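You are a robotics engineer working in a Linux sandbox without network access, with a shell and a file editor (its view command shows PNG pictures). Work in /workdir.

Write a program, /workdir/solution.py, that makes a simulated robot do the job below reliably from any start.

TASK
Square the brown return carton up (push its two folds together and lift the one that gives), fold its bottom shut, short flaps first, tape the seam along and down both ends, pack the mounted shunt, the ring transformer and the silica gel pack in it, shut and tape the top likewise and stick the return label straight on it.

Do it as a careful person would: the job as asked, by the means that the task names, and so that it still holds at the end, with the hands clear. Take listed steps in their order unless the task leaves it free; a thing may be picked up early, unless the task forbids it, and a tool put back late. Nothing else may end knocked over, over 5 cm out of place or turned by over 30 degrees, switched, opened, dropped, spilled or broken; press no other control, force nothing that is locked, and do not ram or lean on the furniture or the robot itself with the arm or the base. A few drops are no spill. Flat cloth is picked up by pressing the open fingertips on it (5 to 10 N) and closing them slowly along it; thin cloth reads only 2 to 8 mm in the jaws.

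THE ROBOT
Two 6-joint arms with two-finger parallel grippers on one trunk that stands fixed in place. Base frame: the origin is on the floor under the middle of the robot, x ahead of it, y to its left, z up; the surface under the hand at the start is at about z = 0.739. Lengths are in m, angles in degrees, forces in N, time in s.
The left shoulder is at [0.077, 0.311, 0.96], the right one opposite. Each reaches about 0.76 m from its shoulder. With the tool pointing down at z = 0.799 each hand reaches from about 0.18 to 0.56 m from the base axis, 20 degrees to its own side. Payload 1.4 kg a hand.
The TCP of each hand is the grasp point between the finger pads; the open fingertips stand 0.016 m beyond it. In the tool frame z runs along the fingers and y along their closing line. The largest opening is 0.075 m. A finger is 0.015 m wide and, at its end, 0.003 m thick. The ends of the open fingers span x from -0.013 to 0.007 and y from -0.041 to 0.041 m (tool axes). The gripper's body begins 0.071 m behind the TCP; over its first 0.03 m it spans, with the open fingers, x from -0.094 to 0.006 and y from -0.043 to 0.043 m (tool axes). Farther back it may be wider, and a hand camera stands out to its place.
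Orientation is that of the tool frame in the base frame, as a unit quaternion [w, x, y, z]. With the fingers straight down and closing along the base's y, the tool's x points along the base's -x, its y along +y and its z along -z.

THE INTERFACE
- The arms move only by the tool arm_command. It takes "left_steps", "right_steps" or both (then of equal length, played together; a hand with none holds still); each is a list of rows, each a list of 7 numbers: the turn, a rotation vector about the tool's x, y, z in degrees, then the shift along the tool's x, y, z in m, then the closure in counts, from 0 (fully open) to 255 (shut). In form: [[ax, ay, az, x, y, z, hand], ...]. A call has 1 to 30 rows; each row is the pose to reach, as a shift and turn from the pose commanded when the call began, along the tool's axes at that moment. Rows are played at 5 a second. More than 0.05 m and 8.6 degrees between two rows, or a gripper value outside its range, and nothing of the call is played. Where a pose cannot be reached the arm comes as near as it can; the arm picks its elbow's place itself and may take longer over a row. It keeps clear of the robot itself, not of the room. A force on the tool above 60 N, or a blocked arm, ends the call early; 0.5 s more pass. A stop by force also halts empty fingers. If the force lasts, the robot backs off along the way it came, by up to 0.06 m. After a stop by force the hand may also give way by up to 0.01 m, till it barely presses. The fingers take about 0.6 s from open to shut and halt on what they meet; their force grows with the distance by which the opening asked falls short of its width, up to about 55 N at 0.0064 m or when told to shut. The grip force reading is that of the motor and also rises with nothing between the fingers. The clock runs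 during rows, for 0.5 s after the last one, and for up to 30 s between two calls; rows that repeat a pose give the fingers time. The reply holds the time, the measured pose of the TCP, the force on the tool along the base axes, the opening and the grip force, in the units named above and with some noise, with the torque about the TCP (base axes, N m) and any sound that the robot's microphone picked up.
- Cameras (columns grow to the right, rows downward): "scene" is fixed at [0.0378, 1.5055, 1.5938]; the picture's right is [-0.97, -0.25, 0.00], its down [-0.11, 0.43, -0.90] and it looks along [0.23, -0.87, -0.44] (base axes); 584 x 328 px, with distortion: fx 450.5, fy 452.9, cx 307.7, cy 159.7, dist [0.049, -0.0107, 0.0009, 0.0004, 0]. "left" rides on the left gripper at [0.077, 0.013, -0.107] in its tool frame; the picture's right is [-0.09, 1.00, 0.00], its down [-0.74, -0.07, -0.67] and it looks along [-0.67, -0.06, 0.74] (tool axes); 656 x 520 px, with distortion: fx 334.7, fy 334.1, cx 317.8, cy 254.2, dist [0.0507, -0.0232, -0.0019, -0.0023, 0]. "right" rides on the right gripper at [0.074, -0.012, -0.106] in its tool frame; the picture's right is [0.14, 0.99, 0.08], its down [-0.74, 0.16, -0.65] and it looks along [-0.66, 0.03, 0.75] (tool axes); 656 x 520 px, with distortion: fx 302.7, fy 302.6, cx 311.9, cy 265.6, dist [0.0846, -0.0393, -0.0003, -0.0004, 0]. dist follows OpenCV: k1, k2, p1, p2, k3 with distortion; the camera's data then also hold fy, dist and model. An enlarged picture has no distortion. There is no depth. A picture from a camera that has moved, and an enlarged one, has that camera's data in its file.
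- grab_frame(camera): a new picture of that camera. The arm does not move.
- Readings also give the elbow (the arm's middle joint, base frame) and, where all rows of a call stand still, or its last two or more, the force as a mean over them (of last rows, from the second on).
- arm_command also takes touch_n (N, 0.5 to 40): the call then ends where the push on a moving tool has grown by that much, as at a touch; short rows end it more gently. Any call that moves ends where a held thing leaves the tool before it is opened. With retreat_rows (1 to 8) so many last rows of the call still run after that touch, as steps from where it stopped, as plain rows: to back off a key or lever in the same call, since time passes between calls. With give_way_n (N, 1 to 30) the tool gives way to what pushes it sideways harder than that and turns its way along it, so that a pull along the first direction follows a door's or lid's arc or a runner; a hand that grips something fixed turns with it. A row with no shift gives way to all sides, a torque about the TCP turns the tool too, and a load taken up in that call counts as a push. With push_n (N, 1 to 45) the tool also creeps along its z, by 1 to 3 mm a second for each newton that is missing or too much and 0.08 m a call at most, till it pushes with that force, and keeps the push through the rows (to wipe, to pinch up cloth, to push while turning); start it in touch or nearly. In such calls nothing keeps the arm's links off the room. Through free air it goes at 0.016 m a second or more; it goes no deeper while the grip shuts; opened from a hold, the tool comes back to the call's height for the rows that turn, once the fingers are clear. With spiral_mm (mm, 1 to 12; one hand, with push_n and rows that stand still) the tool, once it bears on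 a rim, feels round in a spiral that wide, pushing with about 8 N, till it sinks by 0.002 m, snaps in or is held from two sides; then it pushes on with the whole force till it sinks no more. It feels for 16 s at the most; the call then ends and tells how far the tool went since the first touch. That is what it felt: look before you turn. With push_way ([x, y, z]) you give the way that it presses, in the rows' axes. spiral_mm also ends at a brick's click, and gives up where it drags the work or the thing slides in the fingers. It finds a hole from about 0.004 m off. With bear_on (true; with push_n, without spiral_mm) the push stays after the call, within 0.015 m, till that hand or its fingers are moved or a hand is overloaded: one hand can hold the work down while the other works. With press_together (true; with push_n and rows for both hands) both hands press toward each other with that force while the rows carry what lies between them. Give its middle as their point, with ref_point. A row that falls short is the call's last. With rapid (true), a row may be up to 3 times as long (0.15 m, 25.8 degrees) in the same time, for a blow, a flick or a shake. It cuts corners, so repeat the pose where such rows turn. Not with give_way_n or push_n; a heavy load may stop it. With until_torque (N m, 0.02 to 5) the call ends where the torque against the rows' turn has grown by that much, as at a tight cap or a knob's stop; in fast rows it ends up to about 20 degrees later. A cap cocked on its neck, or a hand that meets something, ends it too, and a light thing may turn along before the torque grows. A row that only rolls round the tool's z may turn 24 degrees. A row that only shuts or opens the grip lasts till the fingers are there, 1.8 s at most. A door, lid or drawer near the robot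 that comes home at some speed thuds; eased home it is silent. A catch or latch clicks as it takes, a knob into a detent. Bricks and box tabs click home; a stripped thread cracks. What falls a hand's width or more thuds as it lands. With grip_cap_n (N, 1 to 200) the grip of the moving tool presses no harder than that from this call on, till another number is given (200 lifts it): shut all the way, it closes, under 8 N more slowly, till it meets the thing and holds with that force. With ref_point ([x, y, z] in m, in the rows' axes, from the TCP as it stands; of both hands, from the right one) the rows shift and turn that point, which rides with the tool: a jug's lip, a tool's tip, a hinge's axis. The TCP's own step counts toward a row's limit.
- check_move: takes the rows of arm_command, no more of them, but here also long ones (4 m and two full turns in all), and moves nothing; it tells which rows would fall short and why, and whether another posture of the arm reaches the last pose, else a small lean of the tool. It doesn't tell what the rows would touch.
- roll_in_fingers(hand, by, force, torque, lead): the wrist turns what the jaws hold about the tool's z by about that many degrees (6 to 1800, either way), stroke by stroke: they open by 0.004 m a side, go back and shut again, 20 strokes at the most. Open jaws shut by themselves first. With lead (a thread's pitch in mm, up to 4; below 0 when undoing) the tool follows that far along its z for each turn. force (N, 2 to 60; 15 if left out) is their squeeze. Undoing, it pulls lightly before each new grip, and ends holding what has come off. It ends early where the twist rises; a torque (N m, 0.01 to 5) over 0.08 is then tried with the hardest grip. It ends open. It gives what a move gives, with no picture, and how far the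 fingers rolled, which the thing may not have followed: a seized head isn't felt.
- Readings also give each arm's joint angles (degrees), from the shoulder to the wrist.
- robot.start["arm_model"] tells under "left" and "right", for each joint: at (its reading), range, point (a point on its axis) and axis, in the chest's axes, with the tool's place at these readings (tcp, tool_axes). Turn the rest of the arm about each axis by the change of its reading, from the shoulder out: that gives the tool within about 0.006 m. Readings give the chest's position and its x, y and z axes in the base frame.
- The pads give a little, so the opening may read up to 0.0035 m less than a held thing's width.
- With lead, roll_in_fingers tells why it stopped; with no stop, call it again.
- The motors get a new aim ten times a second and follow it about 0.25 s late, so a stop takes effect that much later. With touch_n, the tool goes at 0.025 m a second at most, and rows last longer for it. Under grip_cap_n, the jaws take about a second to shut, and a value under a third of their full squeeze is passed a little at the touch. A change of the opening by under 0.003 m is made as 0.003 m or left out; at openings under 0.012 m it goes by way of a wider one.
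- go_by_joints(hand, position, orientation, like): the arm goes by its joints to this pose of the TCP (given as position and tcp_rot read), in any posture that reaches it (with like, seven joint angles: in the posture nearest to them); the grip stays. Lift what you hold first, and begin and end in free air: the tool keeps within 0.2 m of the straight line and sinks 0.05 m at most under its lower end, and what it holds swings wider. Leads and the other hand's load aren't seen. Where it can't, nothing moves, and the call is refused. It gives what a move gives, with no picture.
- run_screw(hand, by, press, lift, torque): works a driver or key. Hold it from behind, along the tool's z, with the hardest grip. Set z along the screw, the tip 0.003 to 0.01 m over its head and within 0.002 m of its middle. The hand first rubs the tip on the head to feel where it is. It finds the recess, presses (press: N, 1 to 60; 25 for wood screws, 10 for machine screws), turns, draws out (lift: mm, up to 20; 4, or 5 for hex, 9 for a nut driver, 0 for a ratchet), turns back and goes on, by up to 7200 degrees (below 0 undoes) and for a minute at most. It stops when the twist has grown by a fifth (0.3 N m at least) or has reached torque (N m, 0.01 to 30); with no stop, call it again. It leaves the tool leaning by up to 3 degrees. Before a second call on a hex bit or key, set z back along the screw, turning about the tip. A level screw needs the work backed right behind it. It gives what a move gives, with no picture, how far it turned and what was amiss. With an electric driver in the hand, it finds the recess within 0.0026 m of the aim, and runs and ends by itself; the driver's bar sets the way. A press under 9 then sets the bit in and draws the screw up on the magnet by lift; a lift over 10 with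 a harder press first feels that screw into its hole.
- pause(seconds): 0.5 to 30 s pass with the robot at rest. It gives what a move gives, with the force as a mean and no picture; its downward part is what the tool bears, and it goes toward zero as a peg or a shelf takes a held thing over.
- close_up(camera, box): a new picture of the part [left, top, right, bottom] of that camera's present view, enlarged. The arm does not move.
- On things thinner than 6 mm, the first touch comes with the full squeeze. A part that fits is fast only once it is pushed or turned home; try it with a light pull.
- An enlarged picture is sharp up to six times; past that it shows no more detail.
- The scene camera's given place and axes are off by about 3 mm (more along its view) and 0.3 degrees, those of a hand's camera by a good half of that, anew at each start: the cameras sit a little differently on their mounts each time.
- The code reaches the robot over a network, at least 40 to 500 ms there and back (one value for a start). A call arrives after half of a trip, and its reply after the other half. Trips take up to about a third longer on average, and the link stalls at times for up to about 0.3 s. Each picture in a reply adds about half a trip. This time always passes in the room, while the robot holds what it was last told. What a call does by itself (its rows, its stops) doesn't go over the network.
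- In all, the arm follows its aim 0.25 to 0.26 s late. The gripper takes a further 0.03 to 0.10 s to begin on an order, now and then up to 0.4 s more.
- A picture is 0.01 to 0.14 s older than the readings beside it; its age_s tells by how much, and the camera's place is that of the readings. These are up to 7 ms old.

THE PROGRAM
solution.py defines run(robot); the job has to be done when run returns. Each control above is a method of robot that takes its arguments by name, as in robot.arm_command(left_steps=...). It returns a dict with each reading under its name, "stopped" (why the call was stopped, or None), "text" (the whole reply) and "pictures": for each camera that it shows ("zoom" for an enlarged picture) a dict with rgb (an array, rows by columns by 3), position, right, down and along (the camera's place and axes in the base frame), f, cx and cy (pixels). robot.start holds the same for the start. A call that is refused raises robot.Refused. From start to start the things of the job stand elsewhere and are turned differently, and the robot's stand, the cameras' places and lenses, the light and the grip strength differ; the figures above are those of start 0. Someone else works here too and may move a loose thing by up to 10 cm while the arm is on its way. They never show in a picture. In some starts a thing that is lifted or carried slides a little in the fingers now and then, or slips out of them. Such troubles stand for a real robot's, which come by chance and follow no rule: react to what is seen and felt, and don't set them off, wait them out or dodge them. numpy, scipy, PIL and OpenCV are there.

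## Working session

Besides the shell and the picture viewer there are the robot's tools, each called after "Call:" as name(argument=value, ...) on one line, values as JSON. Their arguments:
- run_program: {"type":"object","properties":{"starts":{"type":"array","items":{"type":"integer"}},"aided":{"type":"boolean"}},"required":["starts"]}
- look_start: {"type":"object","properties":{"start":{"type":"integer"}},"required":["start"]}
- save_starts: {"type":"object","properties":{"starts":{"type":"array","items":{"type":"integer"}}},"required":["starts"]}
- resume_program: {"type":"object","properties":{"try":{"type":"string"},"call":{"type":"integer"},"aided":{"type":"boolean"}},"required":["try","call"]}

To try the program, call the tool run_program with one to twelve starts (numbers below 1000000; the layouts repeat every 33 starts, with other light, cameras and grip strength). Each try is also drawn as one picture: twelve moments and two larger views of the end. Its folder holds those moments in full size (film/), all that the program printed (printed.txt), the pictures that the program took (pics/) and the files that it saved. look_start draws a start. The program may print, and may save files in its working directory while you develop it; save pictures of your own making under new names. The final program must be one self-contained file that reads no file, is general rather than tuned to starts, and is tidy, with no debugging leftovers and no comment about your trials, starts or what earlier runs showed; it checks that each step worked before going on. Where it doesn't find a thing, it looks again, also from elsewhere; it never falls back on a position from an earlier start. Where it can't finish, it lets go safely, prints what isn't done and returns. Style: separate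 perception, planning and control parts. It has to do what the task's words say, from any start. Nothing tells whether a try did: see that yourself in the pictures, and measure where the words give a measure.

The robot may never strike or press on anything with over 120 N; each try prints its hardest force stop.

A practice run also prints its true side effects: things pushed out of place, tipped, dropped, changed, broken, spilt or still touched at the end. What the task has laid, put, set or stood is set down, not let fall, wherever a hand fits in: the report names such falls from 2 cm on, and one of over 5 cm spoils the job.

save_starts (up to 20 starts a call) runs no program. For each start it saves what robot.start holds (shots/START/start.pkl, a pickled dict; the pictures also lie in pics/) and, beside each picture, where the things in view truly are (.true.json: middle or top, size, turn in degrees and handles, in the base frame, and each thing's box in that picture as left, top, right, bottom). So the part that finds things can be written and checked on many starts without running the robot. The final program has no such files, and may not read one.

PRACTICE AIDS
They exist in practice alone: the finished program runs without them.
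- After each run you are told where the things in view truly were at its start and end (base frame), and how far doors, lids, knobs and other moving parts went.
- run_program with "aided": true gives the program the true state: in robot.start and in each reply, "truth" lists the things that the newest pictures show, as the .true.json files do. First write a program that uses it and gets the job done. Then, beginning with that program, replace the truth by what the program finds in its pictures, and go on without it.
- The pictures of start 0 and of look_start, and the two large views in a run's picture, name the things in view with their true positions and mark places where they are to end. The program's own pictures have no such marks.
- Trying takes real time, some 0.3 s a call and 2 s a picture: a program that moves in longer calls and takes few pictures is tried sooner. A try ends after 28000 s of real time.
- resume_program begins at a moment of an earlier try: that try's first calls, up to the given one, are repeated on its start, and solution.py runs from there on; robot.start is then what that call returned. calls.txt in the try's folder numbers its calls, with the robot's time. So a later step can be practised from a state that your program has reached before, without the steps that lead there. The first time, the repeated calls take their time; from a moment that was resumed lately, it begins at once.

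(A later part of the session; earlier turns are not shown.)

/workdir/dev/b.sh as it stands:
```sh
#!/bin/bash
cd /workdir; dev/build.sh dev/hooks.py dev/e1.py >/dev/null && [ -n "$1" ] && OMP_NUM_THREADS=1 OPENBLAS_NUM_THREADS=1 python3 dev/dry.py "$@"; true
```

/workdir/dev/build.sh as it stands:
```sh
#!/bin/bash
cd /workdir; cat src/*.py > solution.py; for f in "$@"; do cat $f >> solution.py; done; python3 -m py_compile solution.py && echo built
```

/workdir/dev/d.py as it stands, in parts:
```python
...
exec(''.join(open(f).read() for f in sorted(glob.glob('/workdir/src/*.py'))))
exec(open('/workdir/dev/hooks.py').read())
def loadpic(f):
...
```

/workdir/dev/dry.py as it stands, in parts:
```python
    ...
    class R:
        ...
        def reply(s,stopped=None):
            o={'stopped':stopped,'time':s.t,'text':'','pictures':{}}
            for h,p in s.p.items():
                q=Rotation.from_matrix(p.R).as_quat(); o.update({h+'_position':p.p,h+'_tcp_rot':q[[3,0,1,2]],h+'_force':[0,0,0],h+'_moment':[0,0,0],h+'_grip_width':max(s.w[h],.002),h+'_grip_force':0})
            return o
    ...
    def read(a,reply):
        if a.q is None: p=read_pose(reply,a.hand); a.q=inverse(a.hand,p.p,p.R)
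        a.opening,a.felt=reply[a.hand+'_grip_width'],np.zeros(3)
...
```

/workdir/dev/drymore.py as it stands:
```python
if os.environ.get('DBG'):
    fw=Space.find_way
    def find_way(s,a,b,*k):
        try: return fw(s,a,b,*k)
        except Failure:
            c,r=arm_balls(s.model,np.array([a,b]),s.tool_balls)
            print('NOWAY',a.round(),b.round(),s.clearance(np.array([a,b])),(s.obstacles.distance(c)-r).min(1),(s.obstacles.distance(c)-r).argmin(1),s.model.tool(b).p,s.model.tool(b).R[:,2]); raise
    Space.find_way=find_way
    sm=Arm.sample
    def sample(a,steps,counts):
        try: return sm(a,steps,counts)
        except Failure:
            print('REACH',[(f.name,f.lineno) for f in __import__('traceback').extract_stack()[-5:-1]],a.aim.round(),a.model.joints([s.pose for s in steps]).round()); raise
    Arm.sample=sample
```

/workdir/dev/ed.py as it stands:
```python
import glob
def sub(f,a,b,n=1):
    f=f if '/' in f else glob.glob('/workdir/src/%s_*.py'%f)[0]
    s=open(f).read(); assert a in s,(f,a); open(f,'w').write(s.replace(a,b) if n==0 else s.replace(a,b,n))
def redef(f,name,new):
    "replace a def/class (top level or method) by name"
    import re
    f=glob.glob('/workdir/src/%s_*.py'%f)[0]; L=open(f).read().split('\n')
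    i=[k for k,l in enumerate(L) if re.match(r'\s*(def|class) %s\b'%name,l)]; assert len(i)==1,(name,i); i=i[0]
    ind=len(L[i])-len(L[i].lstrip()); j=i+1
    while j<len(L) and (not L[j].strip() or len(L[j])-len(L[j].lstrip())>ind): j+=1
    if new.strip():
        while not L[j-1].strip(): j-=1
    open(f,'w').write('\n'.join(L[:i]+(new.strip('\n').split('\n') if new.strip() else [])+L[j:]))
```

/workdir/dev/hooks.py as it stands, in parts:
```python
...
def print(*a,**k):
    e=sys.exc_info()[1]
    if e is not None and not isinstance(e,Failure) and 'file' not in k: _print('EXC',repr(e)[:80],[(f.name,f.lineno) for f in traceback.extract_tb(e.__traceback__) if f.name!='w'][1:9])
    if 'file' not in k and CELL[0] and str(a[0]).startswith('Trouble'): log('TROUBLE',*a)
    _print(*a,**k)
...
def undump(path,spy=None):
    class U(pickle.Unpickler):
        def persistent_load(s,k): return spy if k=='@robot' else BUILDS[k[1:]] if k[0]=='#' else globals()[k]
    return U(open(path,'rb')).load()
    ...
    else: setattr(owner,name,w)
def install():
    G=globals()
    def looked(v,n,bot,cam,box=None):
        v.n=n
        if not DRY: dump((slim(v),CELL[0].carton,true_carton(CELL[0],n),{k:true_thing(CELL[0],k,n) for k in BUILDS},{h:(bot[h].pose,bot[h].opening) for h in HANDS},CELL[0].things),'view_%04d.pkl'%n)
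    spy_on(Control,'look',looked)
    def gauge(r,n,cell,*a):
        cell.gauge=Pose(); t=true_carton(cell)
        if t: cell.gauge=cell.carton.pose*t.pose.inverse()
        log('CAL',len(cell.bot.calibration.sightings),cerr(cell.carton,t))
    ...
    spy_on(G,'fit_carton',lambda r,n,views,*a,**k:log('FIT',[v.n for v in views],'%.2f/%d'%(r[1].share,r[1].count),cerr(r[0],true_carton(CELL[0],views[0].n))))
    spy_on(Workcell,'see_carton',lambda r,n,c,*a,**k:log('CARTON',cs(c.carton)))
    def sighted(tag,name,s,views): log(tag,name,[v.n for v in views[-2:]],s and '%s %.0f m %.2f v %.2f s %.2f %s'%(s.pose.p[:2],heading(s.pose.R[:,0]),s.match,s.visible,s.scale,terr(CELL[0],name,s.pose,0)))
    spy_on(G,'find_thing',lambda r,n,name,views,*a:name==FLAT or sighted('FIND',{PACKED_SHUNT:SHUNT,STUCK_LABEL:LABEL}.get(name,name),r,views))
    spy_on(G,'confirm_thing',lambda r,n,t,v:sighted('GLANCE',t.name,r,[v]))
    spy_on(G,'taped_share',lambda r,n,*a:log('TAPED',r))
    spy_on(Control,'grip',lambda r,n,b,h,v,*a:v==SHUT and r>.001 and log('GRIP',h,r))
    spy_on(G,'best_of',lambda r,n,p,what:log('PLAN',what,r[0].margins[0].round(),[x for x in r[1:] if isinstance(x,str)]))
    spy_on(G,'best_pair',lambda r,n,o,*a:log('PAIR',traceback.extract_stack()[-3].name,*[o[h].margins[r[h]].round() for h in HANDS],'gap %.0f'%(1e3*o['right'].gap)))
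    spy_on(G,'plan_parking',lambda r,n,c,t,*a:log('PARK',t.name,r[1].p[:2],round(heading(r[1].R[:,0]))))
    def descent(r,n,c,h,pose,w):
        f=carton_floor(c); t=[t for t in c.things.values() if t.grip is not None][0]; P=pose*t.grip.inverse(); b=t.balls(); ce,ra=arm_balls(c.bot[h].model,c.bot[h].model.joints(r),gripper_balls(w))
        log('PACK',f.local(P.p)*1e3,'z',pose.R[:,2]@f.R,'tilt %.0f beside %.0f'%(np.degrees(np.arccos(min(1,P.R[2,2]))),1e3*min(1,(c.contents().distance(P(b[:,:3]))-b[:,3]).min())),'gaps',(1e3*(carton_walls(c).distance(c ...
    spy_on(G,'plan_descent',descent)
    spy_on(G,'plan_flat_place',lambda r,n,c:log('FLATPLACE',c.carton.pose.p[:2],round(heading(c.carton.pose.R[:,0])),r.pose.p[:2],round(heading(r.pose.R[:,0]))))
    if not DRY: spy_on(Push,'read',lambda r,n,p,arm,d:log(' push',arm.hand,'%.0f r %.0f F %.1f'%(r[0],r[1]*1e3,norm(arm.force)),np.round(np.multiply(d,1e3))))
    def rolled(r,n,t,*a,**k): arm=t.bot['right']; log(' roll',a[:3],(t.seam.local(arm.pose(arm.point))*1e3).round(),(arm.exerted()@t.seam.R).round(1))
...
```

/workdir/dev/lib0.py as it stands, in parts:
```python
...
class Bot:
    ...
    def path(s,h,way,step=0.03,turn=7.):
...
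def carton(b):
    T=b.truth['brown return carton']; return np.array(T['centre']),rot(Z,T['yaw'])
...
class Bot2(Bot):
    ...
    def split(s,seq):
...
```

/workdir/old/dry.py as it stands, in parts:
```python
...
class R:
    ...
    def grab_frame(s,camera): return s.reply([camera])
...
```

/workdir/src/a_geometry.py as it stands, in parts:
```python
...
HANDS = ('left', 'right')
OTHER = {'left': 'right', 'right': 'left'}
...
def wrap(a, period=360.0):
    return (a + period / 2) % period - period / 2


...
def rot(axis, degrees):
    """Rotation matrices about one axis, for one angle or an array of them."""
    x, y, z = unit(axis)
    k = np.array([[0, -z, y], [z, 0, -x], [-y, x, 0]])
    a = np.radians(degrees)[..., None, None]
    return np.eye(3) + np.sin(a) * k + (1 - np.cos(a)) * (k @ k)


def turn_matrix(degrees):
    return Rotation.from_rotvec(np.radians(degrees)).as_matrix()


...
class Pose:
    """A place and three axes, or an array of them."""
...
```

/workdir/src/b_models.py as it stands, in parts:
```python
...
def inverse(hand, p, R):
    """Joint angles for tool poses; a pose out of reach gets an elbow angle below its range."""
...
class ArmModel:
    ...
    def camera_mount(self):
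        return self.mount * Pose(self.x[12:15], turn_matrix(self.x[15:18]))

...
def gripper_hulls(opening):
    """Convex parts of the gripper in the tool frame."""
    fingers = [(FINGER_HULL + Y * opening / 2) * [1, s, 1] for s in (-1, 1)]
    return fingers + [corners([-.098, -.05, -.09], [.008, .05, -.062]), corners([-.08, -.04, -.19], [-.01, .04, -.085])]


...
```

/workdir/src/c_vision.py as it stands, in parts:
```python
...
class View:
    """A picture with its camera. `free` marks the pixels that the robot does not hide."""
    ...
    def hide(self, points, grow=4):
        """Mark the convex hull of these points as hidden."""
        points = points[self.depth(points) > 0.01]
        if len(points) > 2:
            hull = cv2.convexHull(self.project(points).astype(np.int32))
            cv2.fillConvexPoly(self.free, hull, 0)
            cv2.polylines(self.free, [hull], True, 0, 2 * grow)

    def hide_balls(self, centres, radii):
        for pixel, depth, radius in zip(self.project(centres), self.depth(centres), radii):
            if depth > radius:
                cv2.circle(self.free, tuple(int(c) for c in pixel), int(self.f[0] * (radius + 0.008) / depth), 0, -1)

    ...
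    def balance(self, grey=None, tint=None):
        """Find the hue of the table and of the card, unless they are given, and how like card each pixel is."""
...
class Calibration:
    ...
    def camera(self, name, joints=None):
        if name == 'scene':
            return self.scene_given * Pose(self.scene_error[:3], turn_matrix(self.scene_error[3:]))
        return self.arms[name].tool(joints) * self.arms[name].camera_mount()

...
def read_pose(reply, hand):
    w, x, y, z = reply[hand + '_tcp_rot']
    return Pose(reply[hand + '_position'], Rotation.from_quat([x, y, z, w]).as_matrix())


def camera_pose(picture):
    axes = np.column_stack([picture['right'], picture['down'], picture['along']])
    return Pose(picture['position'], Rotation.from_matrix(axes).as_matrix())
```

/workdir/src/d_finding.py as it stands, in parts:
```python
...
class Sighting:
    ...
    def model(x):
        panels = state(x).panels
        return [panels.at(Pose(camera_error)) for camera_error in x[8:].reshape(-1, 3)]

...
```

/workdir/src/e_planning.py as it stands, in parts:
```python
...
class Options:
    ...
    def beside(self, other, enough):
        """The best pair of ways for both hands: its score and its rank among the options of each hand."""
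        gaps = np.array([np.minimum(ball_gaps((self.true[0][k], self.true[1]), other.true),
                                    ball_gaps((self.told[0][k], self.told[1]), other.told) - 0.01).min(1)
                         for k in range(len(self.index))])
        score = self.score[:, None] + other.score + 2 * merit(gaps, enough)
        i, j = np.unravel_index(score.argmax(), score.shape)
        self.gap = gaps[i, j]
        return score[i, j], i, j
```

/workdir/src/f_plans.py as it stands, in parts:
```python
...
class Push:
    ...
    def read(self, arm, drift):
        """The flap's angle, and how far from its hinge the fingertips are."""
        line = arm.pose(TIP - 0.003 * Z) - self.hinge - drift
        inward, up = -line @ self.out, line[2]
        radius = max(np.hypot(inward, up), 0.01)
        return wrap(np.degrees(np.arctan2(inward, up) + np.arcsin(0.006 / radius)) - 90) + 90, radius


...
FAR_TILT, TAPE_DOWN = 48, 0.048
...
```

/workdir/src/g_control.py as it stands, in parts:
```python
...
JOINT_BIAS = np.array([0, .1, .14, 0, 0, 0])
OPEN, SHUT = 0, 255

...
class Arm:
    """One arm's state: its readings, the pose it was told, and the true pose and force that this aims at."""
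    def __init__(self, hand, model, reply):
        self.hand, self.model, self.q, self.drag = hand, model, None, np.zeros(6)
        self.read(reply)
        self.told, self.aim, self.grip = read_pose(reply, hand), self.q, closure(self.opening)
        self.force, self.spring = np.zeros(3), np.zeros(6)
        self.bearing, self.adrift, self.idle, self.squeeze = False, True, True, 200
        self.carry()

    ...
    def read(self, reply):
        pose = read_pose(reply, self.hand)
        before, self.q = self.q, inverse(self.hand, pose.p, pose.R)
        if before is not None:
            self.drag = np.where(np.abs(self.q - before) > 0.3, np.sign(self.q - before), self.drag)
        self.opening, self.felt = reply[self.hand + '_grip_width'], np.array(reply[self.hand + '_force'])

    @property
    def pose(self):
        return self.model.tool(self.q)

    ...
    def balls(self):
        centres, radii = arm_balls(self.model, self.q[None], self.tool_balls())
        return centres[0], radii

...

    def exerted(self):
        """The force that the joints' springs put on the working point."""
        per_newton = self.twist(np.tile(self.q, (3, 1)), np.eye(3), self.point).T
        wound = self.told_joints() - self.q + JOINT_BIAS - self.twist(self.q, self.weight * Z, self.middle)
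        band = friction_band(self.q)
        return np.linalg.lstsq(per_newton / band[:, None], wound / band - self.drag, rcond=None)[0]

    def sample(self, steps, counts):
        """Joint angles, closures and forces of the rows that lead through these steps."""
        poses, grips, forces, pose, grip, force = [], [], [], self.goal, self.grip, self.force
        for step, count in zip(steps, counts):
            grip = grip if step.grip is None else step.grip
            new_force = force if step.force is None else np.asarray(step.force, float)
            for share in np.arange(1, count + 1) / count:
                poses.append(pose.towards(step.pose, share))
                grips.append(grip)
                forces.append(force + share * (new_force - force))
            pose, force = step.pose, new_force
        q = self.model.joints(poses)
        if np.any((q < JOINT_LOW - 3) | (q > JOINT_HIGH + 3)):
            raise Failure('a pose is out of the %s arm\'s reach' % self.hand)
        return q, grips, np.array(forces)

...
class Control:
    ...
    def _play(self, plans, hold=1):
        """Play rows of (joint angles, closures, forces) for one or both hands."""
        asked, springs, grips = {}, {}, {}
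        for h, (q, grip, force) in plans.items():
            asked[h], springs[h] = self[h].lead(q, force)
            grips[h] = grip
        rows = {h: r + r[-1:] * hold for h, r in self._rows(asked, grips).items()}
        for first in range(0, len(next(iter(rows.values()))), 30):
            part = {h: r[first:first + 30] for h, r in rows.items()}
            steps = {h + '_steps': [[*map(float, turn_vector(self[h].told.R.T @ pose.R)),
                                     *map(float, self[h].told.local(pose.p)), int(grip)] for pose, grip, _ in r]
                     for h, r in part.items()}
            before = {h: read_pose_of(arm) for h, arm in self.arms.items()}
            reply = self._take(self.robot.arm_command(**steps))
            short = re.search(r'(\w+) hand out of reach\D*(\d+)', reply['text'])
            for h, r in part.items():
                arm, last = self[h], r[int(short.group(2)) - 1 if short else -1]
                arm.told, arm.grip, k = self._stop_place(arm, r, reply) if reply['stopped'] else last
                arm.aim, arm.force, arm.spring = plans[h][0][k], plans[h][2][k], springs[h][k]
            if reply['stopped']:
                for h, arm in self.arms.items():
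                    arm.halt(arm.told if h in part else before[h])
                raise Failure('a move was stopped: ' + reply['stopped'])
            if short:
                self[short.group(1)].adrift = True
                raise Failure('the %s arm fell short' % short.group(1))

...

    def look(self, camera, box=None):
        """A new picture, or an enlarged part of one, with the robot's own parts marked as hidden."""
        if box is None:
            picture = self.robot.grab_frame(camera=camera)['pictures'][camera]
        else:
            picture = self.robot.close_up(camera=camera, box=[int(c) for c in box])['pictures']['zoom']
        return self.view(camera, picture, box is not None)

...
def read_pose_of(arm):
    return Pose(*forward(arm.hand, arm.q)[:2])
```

View /workdir/dev/m.png

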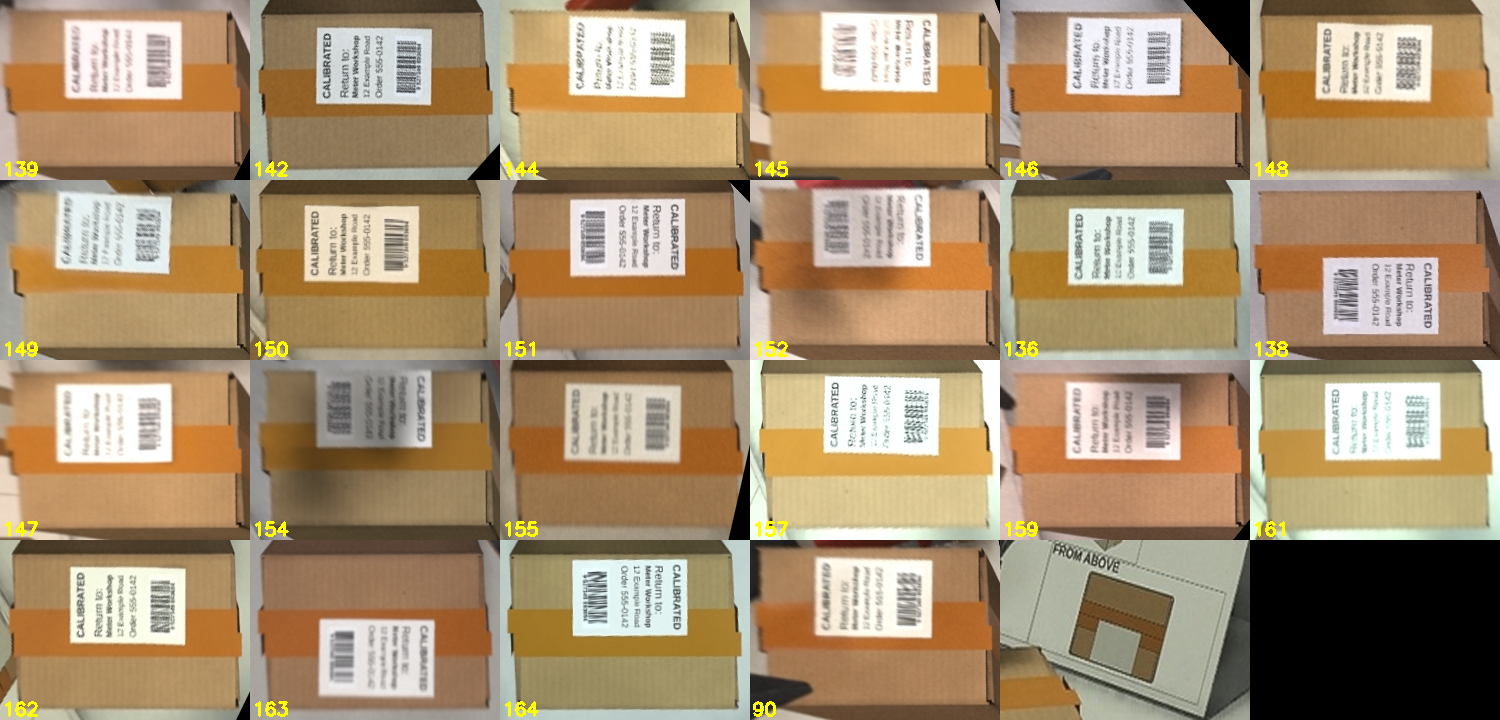

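```bash
cd /workdir && cat > dev/tlabel.py <<'E'
exec(open('/workdir/dev/d.py').read())
for d in sorted(glob.glob('/workdir/runs/%s_start*'%sys.argv[1])):
    if not os.path.exists(d+'/13.ckpt'): continue
    cell,_,T,_,_=undump(d+'/13.ckpt'); L=T['return label']; a,b=T['front top flap'],T['back top flap']
    yaw=T['brown return carton']['yaw']; c=(np.array(a['centre'])+b['centre'])/2
    print(d.split('start')[1],((np.array(L['centre'])-c)@rot(Z,yaw)*1e3).round().astype(int),'%.0f'%wrap(L['yaw']-yaw-90,180),end='; ')
E
python3 dev/tlabel.py '07[16]'; sed -n '/^class LabelPlan/,$p' src/f_plans.py
```

```text
139 [ 2 27  2] 0; 142 [-2 27  2] -1; 144 [ 3 30  2] -1; 145 [ 6 36  2] -1; 146 [  0 -31   2] -1; 148 [-2 32  3] -2; 149 [-12  37   3] -3; 150 [ 11 -29   3] -1; 151 [ 1 35  2] 0; 152 [  1 -37   2] 0; 136 [ 1 28  2] -1; 138 [  9 -28   2] 0; 147 [-8 25  3] 0; 154 [  1 -38   2] 0; 155 [-3 29  2] 0; 157 [ -6 -36   3] -1; 159 [-1 29  2] -1; 161 [ -6 -32   2] 0; 162 [ 2 28  3] 0; 163 [  1 -25   2] -1; 164 [ 6 34  2] 0; 90 [ 1 28  2] -2; class LabelPlan:
    """A pinch on the label's overhang with which it can be peeled off and laid along one of the top flaps."""

    OPENING = 0.05

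    def __init__(self, cell, label):
        arm = cell.bot[label.hand]
        first, skew, self.dip, self.slant, self.spin, side, turn = grid(
            range(0, 51, 10), (-15, 0, 15), (35, 45, 55), range(-50, 51, 10), (0, 180), (1, -1), (90, -90))
        self.place = seam_of(cell.carton) * Pose(vectors(0, 0.031 * side, 0), rot(Z, turn))
        self.pinch, self.way_in = label.pose * self.tool(first, 0, 0.014 * sind(first), skew), label.pose.R[:, 1]
        peel = Options(arm, Pose.row(self.peeling()), cell.room(LABEL), label.boxes(),
                       np.abs(first - 20) / 60 + np.abs(self.slant) / 100 + np.abs(skew) / 40, self.OPENING, keep=len(first))
        lay = Options(arm, Pose.row(self.laying() + [self.parting(*stage) for stage in self.PARTING]), cell.room('carton'),
                      cell.carton.panels, self.dip / 80, 0.012, keep=len(first))
        scores = peel.scores + lay.scores
        if not np.isfinite(scores.max()):
            raise Failure('the label cannot be taken to the carton')
        for name in ('dip', 'slant', 'spin', 'place', 'pinch'):
            setattr(self, name, getattr(self, name)[scores.argmax()])

    def tool(self, dip, y, z, skew=0.0):
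        axes = rot(Z, skew) @ rot(X, -dip) @ rot(Z, self.slant - skew) @ frame(Y, y=Z) @ rot(Z, self.spin)
        return tips(vectors(0, y - 0.043, z), axes, 0)

    def balls(self):
        """Balls that fill the label as it hangs from the fingers, in the tool frame."""
        x, y = grid((-0.022, 0.022), (-0.02, 0.01, 0.04))
        return np.column_stack([self.tool(0.0, 0, 0).local(vectors(x, y, 0)), 0.016 + 0 * x])

    def peeling(self):
        """The fingers come on level, one above the label and one below."""
        return [self.pinch - 0.045 * self.way_in, self.pinch, self.pinch + 0.1 * Z]

    def laying(self):
        """The free end comes down first."""
        y, z = 0.1 - 0.1 * cosd(self.dip + 10), 0.1 * sind(self.dip + 10)
        return [self.place * self.tool(self.dip, *at) for at in ((y, z + 0.025), (y, z), (0.009, 0.04), (0.002, 0.018))]

    PARTING = ((85, .012, .018, 0), (95, .045, .012, .035), (105, .045, 0, .035), (105, .045, 0, FULL_OPENING), (95, .045, .05, FULL_OPENING))

    def parting(self, dip, y, z, opening):
        """The finger on the printed side is at this point, while the one on the glue draws off."""
        return self.place * self.tool(float(dip), y, z) * Pose(np.multiply.outer(-cosd(self.spin) * opening / 2, Y))


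def plan_dabs(cell, place, force):
    """Fingertip presses along the label, between two poses above its ends."""
    plans = []
    for hand in HANDS:
        lean, way, spin = grid((0, 15, 30), range(0, 360, 60), range(0, 360, 45))
        dabs = [place * tips([0, y, 0.003], rot(Z, way) @ rot(Y, lean) @ rot(Z, spin) @ DOWN) for y in np.linspace(0.048, -0.048, 7)]
        ways = Pose.row([dabs[0] + 0.04 * Z] + dabs + [dabs[-1] + 0.04 * Z])
        plans.append((Options(cell.bot[hand], ways, cell.room('carton'), cost=lean / 50, forces=-force * Z), hand))
    options, hand = best_of(plans, 'press the label on')
    return hand, options.ways[0]
```

```bash
cd /workdir && python3 - <<'E'
exec(open('/workdir/dev/ed.py').read())
sub('f','0.031 * side','0.028 * side')
E
cat > dev/unused.py <<'E'
import ast,glob,re,collections
src=''.join(open(f).read() for f in sorted(glob.glob('/workdir/src/*.py'))); t=ast.parse(src)
loads=collections.Counter(); defs={}
for n in ast.walk(t):
    if isinstance(n,ast.Name) and isinstance(n.ctx,ast.Load): loads[n.id]+=1
    if isinstance(n,ast.Attribute):
        if isinstance(n.ctx,ast.Load): loads[n.attr]+=1
        else: defs.setdefault(n.attr,n.lineno)
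    if isinstance(n,(ast.FunctionDef,ast.ClassDef)): defs[n.name]=n.lineno
    if isinstance(n,(ast.Import,ast.ImportFrom)):
        for a in n.names: defs[a.asname or a.name]=n.lineno
for n in t.body:
    if isinstance(n,ast.Assign):
        for x in ast.walk(n.targets[0]):
            if isinstance(x,ast.Name): defs[x.id]=n.lineno
print('unused',[k for k in defs if not loads[k] and not k.startswith('__')])
for f in ast.walk(t):
    if isinstance(f,ast.FunctionDef):
        used={n.id for n in ast.walk(f) if isinstance(n,ast.Name) and isinstance(n.ctx,ast.Load)}
        st={n.id for n in ast.walk(f) if isinstance(n,ast.Name) and isinstance(n.ctx,ast.Store)}|{a.arg for a in f.args.args}
        u=st-used-{'_','self'}
        if u: print(f.name,u)
L=[len(l) for l in src.split('\n')]; print(len(L),'lines; >120:',sum(l>120 for l in L),'>130:',sum(l>130 for l in L),'max',max(L))
print([l for l in src.split('\n') if '#' in l and '====' not in l]); print(re.findall(r'# =+ (.*)',src))
E
python3 dev/unused.py; grep -n "scene" src/*.py; python3 -c "import black" ; python3 -c "import pyflakes"; python3 -c "import pycodestyle"
```

```text
unused ['run', 'exerted', 'felt', 'OPEN']
2969 lines; >120: 90 >130: 21 max 149
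[]
['geometry', 'models of the arms and of the carton', 'perception: pictures and edge fitting', 'perception: finding things on the table', "perception: the carton's state", 'planning: clearance and ways', 'planning: the moves of the job', 'control: soft arms in true coordinates', 'control: getting about and looking round', 'control: handling loose things', 'control: working on the carton', 'the job']
src/c_vision.py:195:    """The errors of both arms and of the scene camera, found from pictures of the flat carton."""
src/c_vision.py:202:        self.scene_given, self.scene_error = camera_pose(start['pictures']['scene']), np.zeros(6)
src/c_vision.py:206:        if name == 'scene':
src/c_vision.py:207:            return self.scene_given * Pose(self.scene_error[:3], turn_matrix(self.scene_error[3:]))
src/c_vision.py:230:            self.arms['left'].x, self.arms['right'].x, self.scene_error = x[:18], x[18:36], x[36:42]
src/g_control.py:262:        if camera == 'scene':
src/g_control.py:263:            pose = self.calibration.camera(camera) * self.calibration.scene_given.inverse() * givenTraceback (most recent call last):
  File "<string>", line 1, in <module>
    import black
ModuleNotFoundError: No module named 'black'
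Traceback (most recent call last):
  File "<string>", line 1, in <module>
    import pyflakes
ModuleNotFoundError: No module named 'pyflakes'
Traceback (most recent call last):
  File "<string>", line 1, in <module>
    import pycodestyle
ModuleNotFoundError: No module named 'pycodestyle'
```

```bash
cd /workdir && sed -n '/^class Calibration/,$p' src/c_vision.py; sed -n 1,30p src/a_geometry.py
```

```text
class Calibration:
    """The errors of both arms and of the scene camera, found from pictures of the flat carton."""

    SCENE_SPREAD = np.array([.003, .003, .006, .3, .3, .3])
    JITTER = np.diag(np.array([.001] * 3 + [.17] * 3) ** 2)

    def __init__(self, start):
        self.arms = {h: ArmModel(h, read_pose(start, h).inverse() * camera_pose(start['pictures'][h])) for h in HANDS}
        self.scene_given, self.scene_error = camera_pose(start['pictures']['scene']), np.zeros(6)
        self.sightings = []

    def camera(self, name, joints=None):
        if name == 'scene':
            return self.scene_given * Pose(self.scene_error[:3], turn_matrix(self.scene_error[3:]))
        return self.arms[name].tool(joints) * self.arms[name].camera_mount()

    def sight(self, view, carton):
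        """Measure where the camera is against the flat carton. Tells whether that worked."""
        flat, known = carton_panels(2).at(carton), self.count(view.camera) > 0
        spread, reaches = ([.008] * 3 + [2] * 3, (35, 10, 4)) if known else ([.015] * 3 + [4] * 3, (60, 15, 4))
        fits = [Fit([view], lambda x: [flat.at(nudge(x, view.pose.p))], spread, reaches, seed) for seed in range(2)]
        fit = max(fits, key=lambda f: f.share * f.count)
        if fit.share < 0.7 or fit.count < 40:
            return False
        seen = nudge(fit.x, view.pose.p) * carton
        weight = np.linalg.cholesky(np.linalg.inv(2 * fit.cov + self.JITTER)).T @ np.kron(np.eye(2), seen.R)
        self.sightings.append((view.camera, view.joints, seen.inverse() * view.pose, weight))
        return True

    def solve(self, carton):
        """Fit all errors and the carton's place, and give that. A sighting that disagrees with several others is dropped."""
        spread = np.concatenate([ArmModel.SPREAD, ArmModel.SPREAD, self.SCENE_SPREAD, [.1, .1, .02, 20]])
        mean = np.concatenate([ArmModel.MEAN, ArmModel.MEAN, np.zeros(10)])

        def unpack(z):
            x = mean + z * spread
            self.arms['left'].x, self.arms['right'].x, self.scene_error = x[:18], x[18:36], x[36:42]
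            return Pose(carton.p + x[42:45], rot(Z, x[45]) @ carton.R)

        def misfits(z):
            to_carton, rows = unpack(z).inverse(), []
            for name, joints, seen, weight in self.sightings:
                expected = to_carton * self.camera(name, joints)
                rows.append(weight @ np.concatenate([expected.p - seen.p, turn_vector(expected.R @ seen.R.T)]))
            return np.array(rows)

        z = least_squares(lambda z: np.concatenate([misfits(z).ravel(), z]), np.zeros(len(spread)), max_nfev=4).x
        misfit = norm(misfits(z))
        if misfit.max() > 6 and self.count(self.sightings[misfit.argmax()][0]) > 3:
            del self.sightings[misfit.argmax()]
            return self.solve(carton)
        return unpack(z)

    def count(self, camera):
        return sum(name == camera for name, *_ in self.sightings)


def read_pose(reply, hand):
    w, x, y, z = reply[hand + '_tcp_rot']
    return Pose(reply[hand + '_position'], Rotation.from_quat([x, y, z, w]).as_matrix())


def camera_pose(picture):
    axes = np.column_stack([picture['right'], picture['down'], picture['along']])
    return Pose(picture['position'], Rotation.from_matrix(axes).as_matrix())


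import contextlib
import itertools
import re

import cv2
import numpy as np
from scipy.optimize import least_squares, minimize
from scipy.spatial.transform import Rotation

# ======================================================================== geometry

X, Y, Z = np.eye(3)
HANDS = ('left', 'right')
OTHER = {'left': 'right', 'right': 'left'}
SIDE = {'left': 1, 'right': -1}


class Failure(Exception):
    """A step that did not work."""


def norm(v):
    return np.linalg.norm(v, axis=-1)


def unit(v):
    v = np.asarray(v, float)
    return v / (norm(v)[..., None] + 1e-12)
```

```bash
cd /workdir && python3 - <<'E'
exec(open('/workdir/dev/ed.py').read())
import re
sub('c','''    """The errors of both arms and of the scene camera, found from pictures of the flat carton."""

    SCENE_SPREAD = np.array([.003, .003, .006, .3, .3, .3])
''','''    """The errors of both arms and of their cameras, found from pictures of the flat carton."""

''')
sub('c','''        self.scene_given, self.scene_error = camera_pose(start['pictures']['scene']), np.zeros(6)
''','')
sub('c','''    def camera(self, name, joints=None):
        if name == 'scene':
            return self.scene_given * Pose(self.scene_error[:3], turn_matrix(self.scene_error[3:]))
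        return self.arms[name].tool(joints) * self.arms[name].camera_mount()
''','''    def camera(self, hand, joints):
        return self.arms[hand].tool(joints) * self.arms[hand].camera_mount()
''')
sub('c','ArmModel.SPREAD, self.SCENE_SPREAD, [','ArmModel.SPREAD, [')
sub('c','ArmModel.MEAN, np.zeros(10)]','ArmModel.MEAN, np.zeros(4)]')
sub('c','''self.arms['right'].x, self.scene_error = x[:18], x[18:36], x[36:42]
            return Pose(carton.p + x[42:45], rot(Z, x[45]) @ carton.R)''','''self.arms['right'].x = x[:18], x[18:36]
            return Pose(carton.p + x[36:39], rot(Z, x[39]) @ carton.R)''')
s=open('src/g_control.py').read()
a=s.index('    def exerted(self):'); b=s.index('    def sample(')
exerted=s[a:b]; s=s[:a]+s[b:]
a=s.index('    def look(self, camera, box=None):')
s=s[:a]+'''    def look(self, hand):
        """A new picture from a hand's camera, with the robot's own parts marked as hidden."""
        arm, picture = self[hand], self.robot.grab_frame(camera=hand)['pictures'][hand]
        tool = camera_pose(picture) * arm.model.mount.inverse()
        joints = inverse(hand, tool.p, tool.R)
        view = View(hand, picture, self.calibration.camera(hand, joints), joints)
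        for hull in gripper_hulls(arm.opening):
            view.hide(arm.model.tool(joints)(hull))
        view.hide_balls(*self[OTHER[hand]].balls())
        view.balance(*self.hues.get(hand, ()))
        return view


'''
open('src/g_control.py','w').write(s)
sub('g','OPEN, SHUT = 0, 255','SHUT = 255')
sub('g','self.hand, self.model, self.q, self.drag = hand, model, None, np.zeros(6)','self.hand, self.model = hand, model')
sub('g','''        pose = read_pose(reply, self.hand)
        before, self.q = self.q, inverse(self.hand, pose.p, pose.R)
        if before is not None:
            self.drag = np.where(np.abs(self.q - before) > 0.3, np.sign(self.q - before), self.drag)
        self.opening, self.felt = reply[self.hand + '_grip_width'], np.array(reply[self.hand + '_force'])
''','''        self.reading, self.opening = read_pose(reply, self.hand), reply[self.hand + '_grip_width']
        self.q = inverse(self.hand, self.reading.p, self.reading.R)
''')
sub('g','{h: read_pose_of(arm) for h','{h: arm.reading for h')
sub('e','        self.gap = gaps[i, j]\n','')
H='/workdir/dev/hooks.py'
sub(H,''',*[o[h].margins[r[h]].round() for h in HANDS],'gap %.0f'%(1e3*o['right'].gap)))''',''',*[o[h].margins[r[h]].round() for h in HANDS]))''')
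sub(H,'def install():\n',re.sub(r'(?m)^    ','',exerted).rstrip()+'''
_read=Arm.read
def _read2(s,reply):
    before=getattr(s,'q',None); _read(s,reply); s.felt=np.array(reply[s.hand+'_force'])
    s.drag=np.zeros(6) if before is None else np.where(np.abs(s.q-before)>.3,np.sign(s.q-before),s.drag)
Arm.read=_read2; Arm.exerted=exerted
def install():
''')
sub('/workdir/dev/dry.py',"if a.q is None: p=","a.reading=read_pose(reply,a.hand)\n        if not hasattr(a,'q'): p=")
E
grep -n "read_pose_of" src/*.py dev/*.py | cut -c1-100; python3 dev/unused.py | head -3; awk 'length>130{print FILENAME":"FNR": "$0}' src/*.py; dev/b.sh 3
```

```text
unused ['run']
2935 lines; >120: 90 >130: 21 max 149
[]
src/b_models.py:134:     links = [centre + 0.04 * up, centre + 0.072 * up, centre, wrist, (wrist + centre) / 2 + 0.03 * up, elbow, (shoulder + elbow) / 2]
src/b_models.py:249:                 ring_of_balls(0, 0, .018, .01, .02) + [[0, .028, .018, .02]], 1.5, [0, 0, .011], .056, 30, (50, 70, 90, 110, 130)),
src/f_plans.py:129:     return np.resize(scores.max(0)[:grips.square], len(grips.cost)), places[np.resize(scores.argmax(0)[:grips.square], len(grips.cost))]
src/f_plans.py:155:                 facing @ rot(Y, -lean) @ frame(-Z, y=X) @ rot(Z, 90 - 90 * finger)) * Pose(np.outer(finger * opening / 2, Y) - TIP)
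src/f_plans.py:169:                                ('right', [lifter + 0.04 * Z, lifter] + fold_arc(carton, lifter, (2, 20, 50, 100, 140)), FULL_OPENING)):
src/f_plans.py:268:                           cell.room('carton'), [local[np.arange(12) != flap].at(w) for w in way[:1] + way + way[-1:]], cost, 0.04, bare=0)
src/f_plans.py:281:     poses = Pose(carton.panels.C[flap] + 0.018 * up + np.outer(along, right), rot(across, lean) @ frame(-up, y=across) @ rot(Z, spin))
src/f_plans.py:296:         ways = Pose.row([pinch + 0.045 * Z, pinch] + [m * pinch + 0.02 * Z for m in motions] + [motions[-1] * pinch + z * Z for z in (0, 0.045)])
src/f_plans.py:297:         options[hand, side] = Options(cell.bot[hand], ways, cell.room('carton'), [others] * 2 + [others.at(m) for m in motions + motions[-1:] * 2],
src/f_plans.py:394:     spin, lean, tilt = grid((0, 180), range(10, 71, 5), [0]) if opening else grid(range(0, 360, 30), range(10, 61, 10), range(-45, 46, 15))
src/f_plans.py:507:     rise = floor.p[2] + hover[options.index, None] - places[:, :, None](thing.build.boxes.corners().reshape(-1, 3) * thing.scale)[..., 2].min(2)
src/f_plans.py:508:     beside, inside = ((boxes.distance(places[:, :, None](balls[:, :3])) - balls[:, 3]).min(2) for boxes in (cell.contents(), cell.carton.panels[:4]))
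src/f_plans.py:571:     PARTING = ((85, .012, .018, 0), (95, .045, .012, .035), (105, .045, 0, .035), (105, .045, 0, FULL_OPENING), (95, .045, .05, FULL_OPENING))
src/f_plans.py:583:         dabs = [place * tips([0, y, 0.003], rot(Z, way) @ rot(Y, lean) @ rot(Z, spin) @ DOWN) for y in np.linspace(0.048, -0.048, 7)]
src/h_workcell.py:112:             for q in varied_postures(self.outlooks(hand, self.carton.middle, (0.3, 0.4), 35, (12, 18))[0], self.bot[hand].q, count, 4):
src/j_carton.py:29:         ready = norm(carton.middle - target.middle) < 0.025 and carton.pose.angle_to(target.pose) < 10 and squaring_margin(cell, carton) > 5
src/j_carton.py:76:     for angles, pace, hold in (([1.3], .003, 2), (range(5, 21, 3), .004, 0), (range(23, 63, 3), .008, 0), (range(65, 141, 3), .009, 12)):
src/j_carton.py:84:     bot.move({'left': [bot['left'].goal - 0.04 * inward + 0.03 * Z], 'right': [bot['right'].goal + 0.02 * (Z + carton.pose.R[:, 0])]})
src/j_carton.py:141:     for stages, share, pace in (([1], 0, .01), ([1], 1, .01), ([2], 1, .008), ([3, 4, 5, 6], 1, .012), ([7], 1, .006), ([7, 8], 0, .015)):
src/j_carton.py:157:             lead_by_flaps(cell, *plan_stand_up(cell, end, place, (yaw, yaw - 10, yaw + 15, yaw + 30, yaw + 45, yaw + 60)), CARTON_WEIGHT)
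src/j_carton.py:160:         elif norm((carton.middle - place)[:2] * [1, 0.6 if yaw == ACROSS else 1]) > 0.027 or abs(wrap(heading(carton.pose.R[:, 0]) - yaw, 180)) > 6:
-- 3 Trouble while trying to tape the bottom: no tape comes off the roll.
Trouble while trying to tape the bottom: no tape comes off the roll.
Trouble while trying to tape the bottom: no tape comes off the roll.
Trouble while trying to tape the bottom: no tape comes off the roll.
Trouble while trying to tape the bottom: no tape comes off the roll.
Trouble while trying to tape the bottom: no tape comes off the roll.
Trouble while trying to tape the bottom: no tape comes off the roll.
Trouble while trying to tape the bottom: no tape comes off the roll.
FAILED 4 tape the bottom
real 21 cpu 21
robot t 1466
```

```bash
cd /workdir && sed -i "s/'text':'','pictures':{}}/'text':'','pictures':{},'heard':'rip'}/" dev/dry.py && dev/b.sh 3 && cp -r src bak/src078
```

```text
-- 3 DONE
real 30 cpu 31
robot t 1513
```

Call:
run_program(starts=[165,166,167,168,170,173,174,176,186,191,193,136], aided=true)

```text
start 165: the program ran to its end; ended at 2447 s after 971 calls; force stops 0; side effects: none; picture: runs/078_start165/film.png
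truly, at the start (base frame, m): brown return carton middle [0.42, -0.001, 0.74], turned -33.0 degrees; mounted shunt middle [0.651, 0.199, 0.755], turned 91.0 degrees; brown return carton inside top [0.393, -0.042, 0.817], turned -33.0 degrees; ring transformer middle [0.551, 0.141, 0.758], turned -12.0 degrees; silica gel pack middle [0.438, 0.328, 0.753], turned 167.0 degrees; return label middle [0.482, -0.637, 0.814], turned -76.0 degrees; brown return carton left bottom flap middle [0.341, -0.057, 0.747], turned to 0.0 degrees (shut 90.0, open 0.0); brown return carton front bottom flap middle [0.368, -0.079, 0.74], turned to 0.0 degrees (shut 90.0, open 0.0); brown return carton left top flap middle [0.44, 0.093, 0.747], turned to 0.0 degrees (shut 90.0, open 0.0); brown return carton left wall middle [0.391, 0.018, 0.747], turned to 2.0 degrees (shut 90.0, open 0.0); brown return carton front top flap middle [0.472, 0.077, 0.74], turned to 0.0 degrees (shut 90.0, open 0.0); brown return carton back bottom flap middle [0.493, -0.162, 0.75], turned to 0.0 degrees (shut 90.0, open 0.0); brown return carton back wall middle [0.545, -0.083, 0.75], turned to 178.0 degrees (shut 90.0, open 0.0); brown return carton back top flap middle [0.597, -0.005, 0.75], turned to 0.0 degrees (shut 90.0, open 0.0); red tape gun middle [0.46, -0.397, 0.768], turned -5.0 degrees
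truly, at the end (base frame, m): brown return carton middle [0.418, -0.113, 0.796], turned 153.0 degrees; return label middle [0.434, -0.071, 0.854], turned 63.0 degrees; red tape gun middle [0.458, -0.399, 0.768], turned -6.0 degrees; brown return carton front top flap middle [0.436, -0.079, 0.852], turned to 90.2 degrees (shut 90.0, open 0.0); label feeder middle [0.507, -0.631, 0.776], turned -76.0 degrees; brown return carton left top flap middle [0.516, -0.078, 0.846], turned to 92.6 degrees (shut 90.0, open 0.0); brown return carton right top flap middle [0.385, -0.009, 0.848], turned to 90.0 degrees (shut 90.0, open 0.0); brown return carton right wall middle [0.351, 0.008, 0.796], turned to 87.7 degrees (shut 90.0, open 0.0)
truly, parts that move: brown return carton left bottom flap turns from 90 (shut) to 0 (open) degrees: 0 at the start, 0 to 158.3 on the way, 89.7 at the end; brown return carton front bottom flap turns from 90 (shut) to 0 (open) degrees: 0 at the start, -3.5 to 90.4 on the way, 90 at the end; brown return carton left top flap turns from 90 (shut) to 0 (open) degrees: 0 at the start, -4.3 to 153 on the way, 92.6 at the end; brown return carton left wall turns from 90 (shut) to 0 (open) degrees: 2 at the start, 2 to 135 on the way, 87.7 at the end; brown return carton front top flap turns from 90 (shut) to 0 (open) degrees: 0 at the start, -7.4 to 90.4 on the way, 90.2 at the end; brown return carton back bottom flap turns from 90 (shut) to 0 (open) degrees: 0 at the start, -5.6 to 90.5 on the way, 90 at the end; brown return carton back wall turns from 90 (shut) to 0 (open) degrees: 178 at the start, 45 to 178 on the way, 92.3 at the end; brown return carton back top flap turns from 90 (shut) to 0 (open) degrees: 0 at the start, -8.2 to 90.4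 on the way, 90.3 at the end
Trouble while trying to fold the short bottom flaps: the fingers missed the flap.
Trouble while trying to tape the bottom: a move was stopped: stopped in row 17 (right hand): the held thing left the tool; the commanded pose is now the measured one.
Trouble while trying to pack the mounted shunt: a move was stopped: stopped in row 7 (left hand): the held thing left the tool; the commanded pose is now the measured one.
DONE
real 3202 cpu 150

start 166: the program ran to its end; ended at 1826 s after 823 calls; force stops 0; side effects: none; picture: runs/078_start166/film.png
truly, at the start (base frame, m): brown return carton middle [0.495, 0.048, 0.751], turned -122.0 degrees; mounted shunt middle [0.495, 0.327, 0.765], turned -120.0 degrees; brown return carton inside top [0.453, 0.074, 0.827], turned -122.0 degrees; ring transformer middle [0.4, 0.363, 0.766], turned 31.0 degrees; silica gel pack middle [0.637, 0.355, 0.762], turned -104.0 degrees; return label middle [0.45, -0.472, 0.824], turned -136.0 degrees; brown return carton right bottom flap middle [0.321, -0.062, 0.753], turned to -0.0 degrees (shut 90.0, open 0.0); brown return carton back bottom flap middle [0.336, -0.03, 0.76], turned to 0.0 degrees (shut 90.0, open 0.0); brown return carton back wall middle [0.416, -0.079, 0.76], turned to 178.0 degrees (shut 90.0, open 0.0); brown return carton back top flap middle [0.496, -0.129, 0.76], turned to 0.0 degrees (shut 90.0, open 0.0); brown return carton front bottom flap middle [0.415, 0.098, 0.751], turned to 0.0 degrees (shut 90.0, open 0.0); brown return carton left bottom flap middle [0.437, 0.125, 0.757], turned to 0.0 degrees (shut 90.0, open 0.0); brown return carton left wall middle [0.513, 0.078, 0.757], turned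 to 2.0 degrees (shut 90.0, open 0.0); red tape gun middle [0.493, -0.31, 0.778], turned 38.0 degrees; brown return carton front top flap middle [0.575, -0.001, 0.751], turned to 0.0 degrees (shut 90.0, open 0.0); brown return carton left top flap middle [0.59, 0.031, 0.757], turned to 0.0 degrees (shut 90.0, open 0.0)
truly, at the end (base frame, m): brown return carton middle [0.428, -0.113, 0.806], turned 151.0 degrees; return label middle [0.457, -0.076, 0.864], turned -120.0 degrees; label feeder middle [0.468, -0.491, 0.786], turned -136.0 degrees; red tape gun middle [0.475, -0.29, 0.778], turned 56.0 degrees; brown return carton front top flap middle [0.447, -0.08, 0.862], turned to 90.3 degrees (shut 90.0, open 0.0); brown return carton left top flap middle [0.526, -0.082, 0.855], turned to 94.7 degrees (shut 90.0, open 0.0); brown return carton right top flap middle [0.399, -0.008, 0.857], turned to 91.0 degrees (shut 90.0, open 0.0); brown return carton right wall middle [0.364, 0.01, 0.806], turned to 87.4 degrees (shut 90.0, open 0.0); brown return carton front bottom flap middle [0.447, -0.08, 0.751], turned to 90.0 degrees (shut 90.0, open 0.0)
truly, parts that move: brown return carton right bottom flap turns from 90 (shut) to 0 (open) degrees: -0 at the start, -0.3 to 154.6 on the way, 89.7 at the end; brown return carton back bottom flap turns from 90 (shut) to 0 (open) degrees: 0 at the start, -5.2 to 90.4 on the way, 90 at the end; brown return carton back wall turns from 90 (shut) to 0 (open) degrees: 178 at the start, 45 to 178 on the way, 92.6 at the end; brown return carton back top flap turns from 90 (shut) to 0 (open) degrees: 0 at the start, -5.8 to 90.3 on the way, 90.3 at the end; brown return carton front bottom flap turns from 90 (shut)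 to 0 (open) degrees: 0 at the start, -2.8 to 90.4 on the way, 90 at the end; brown return carton left bottom flap turns from 90 (shut) to 0 (open) degrees: 0 at the start, 0 to 159.3 on the way, 89.7 at the end; brown return carton left wall turns from 90 (shut) to 0 (open) degrees: 2 at the start, 2 to 135 on the way, 87.4 at the end; brown return carton front top flap turns from 90 (shut) to 0 (open) degrees: 0 at the start, -7.5 to 90.4 on the way, 90.3 at the end
DONE
real 2480 cpu 118

start 167: the program ran to its end; ended at 1830 s after 807 calls; force stops 0; side effects: none; picture: runs/078_start167/film.png
truly, at the start (base frame, m): brown return carton middle [0.445, 0.045, 0.744], turned -73.0 degrees; mounted shunt middle [0.462, 0.315, 0.758], turned 64.0 degrees; brown return carton inside top [0.397, 0.031, 0.82], turned -73.0 degrees; ring transformer middle [0.349, 0.304, 0.759], turned 77.0 degrees; silica gel pack middle [0.564, 0.262, 0.755], turned -129.0 degrees; return label middle [0.652, -0.476, 0.817], turned -81.0 degrees; brown return carton back bottom flap middle [0.398, -0.126, 0.753], turned to 0.0 degrees (shut 90.0, open 0.0); brown return carton front bottom flap middle [0.355, 0.018, 0.744], turned to 0.0 degrees (shut 90.0, open 0.0); brown return carton left bottom flap middle [0.349, 0.053, 0.75], turned to 0.0 degrees (shut 90.0, open 0.0); brown return carton back wall middle [0.488, -0.099, 0.753], turned to 178.0 degrees (shut 90.0, open 0.0); brown return carton left wall middle [0.435, 0.078, 0.75], turned to 2.0 degrees (shut 90.0, open 0.0); brown return carton back top flap middle [0.578, -0.072, 0.753], turned to 0.0 degrees (shut 90.0, open 0.0); brown return carton left top flap middle [0.521, 0.104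, 0.75], turned to 0.0 degrees (shut 90.0, open 0.0); red tape gun middle [0.479, -0.32, 0.771], turned 48.0 degrees; brown return carton front top flap middle [0.535, 0.071, 0.744], turned to 0.0 degrees (shut 90.0, open 0.0)
truly, at the end (base frame, m): brown return carton middle [0.494, 0.036, 0.799], turned -31.0 degrees; return label middle [0.441, -0.062, 0.857], turned 58.0 degrees; red tape gun middle [0.481, -0.32, 0.771], turned 48.0 degrees; brown return carton back wall middle [0.42, -0.099, 0.799], turned to 92.6 degrees (shut 90.0, open 0.0); brown return carton back top flap middle [0.44, -0.066, 0.855], turned to 90.3 degrees (shut 90.0, open 0.0); brown return carton left wall middle [0.361, 0.026, 0.799], turned to 87.4 degrees (shut 90.0, open 0.0); brown return carton left top flap middle [0.395, 0.008, 0.847], turned to 96.1 degrees (shut 90.0, open 0.0); brown return carton right top flap middle [0.52, -0.071, 0.848], turned to 95.2 degrees (shut 90.0, open 0.0)
truly, parts that move: brown return carton back bottom flap turns from 90 (shut) to 0 (open) degrees: 0 at the start, -4.9 to 90.3 on the way, 90 at the end; brown return carton front bottom flap turns from 90 (shut) to 0 (open) degrees: 0 at the start, -2.6 to 90.3 on the way, 90 at the end; brown return carton left bottom flap turns from 90 (shut) to 0 (open) degrees: 0 at the start, 0 to 152 on the way, 89.7 at the end; brown return carton back wall turns from 90 (shut) to 0 (open) degrees: 178 at the start, 45 to 178 on the way, 92.6 at the end; brown return carton left wall turns from 90 (shut) to 0 (open) degrees: 2 at the start, 2 to 135 on the way, 87.4 at the end; brown return carton back top flap turns from 90 (shut) to 0 (open) degrees: 0 at the start, -7.6 to 90.5 on the way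, 90.3 at the end; brown return carton left top flap turns from 90 (shut) to 0 (open) degrees: 0 at the start, -4.6 to 161.4 on the way, 96.1 at the end; brown return carton front top flap turns from 90 (shut) to 0 (open) degrees: 0 at the start, -6.2 to 90.5 on the way, 90.4 at the end
DONE
real 2556 cpu 118

start 168: the program ran to its end; ended at 2117 s after 892 calls; force stops 0; side effects: none; picture: runs/078_start168/film.png
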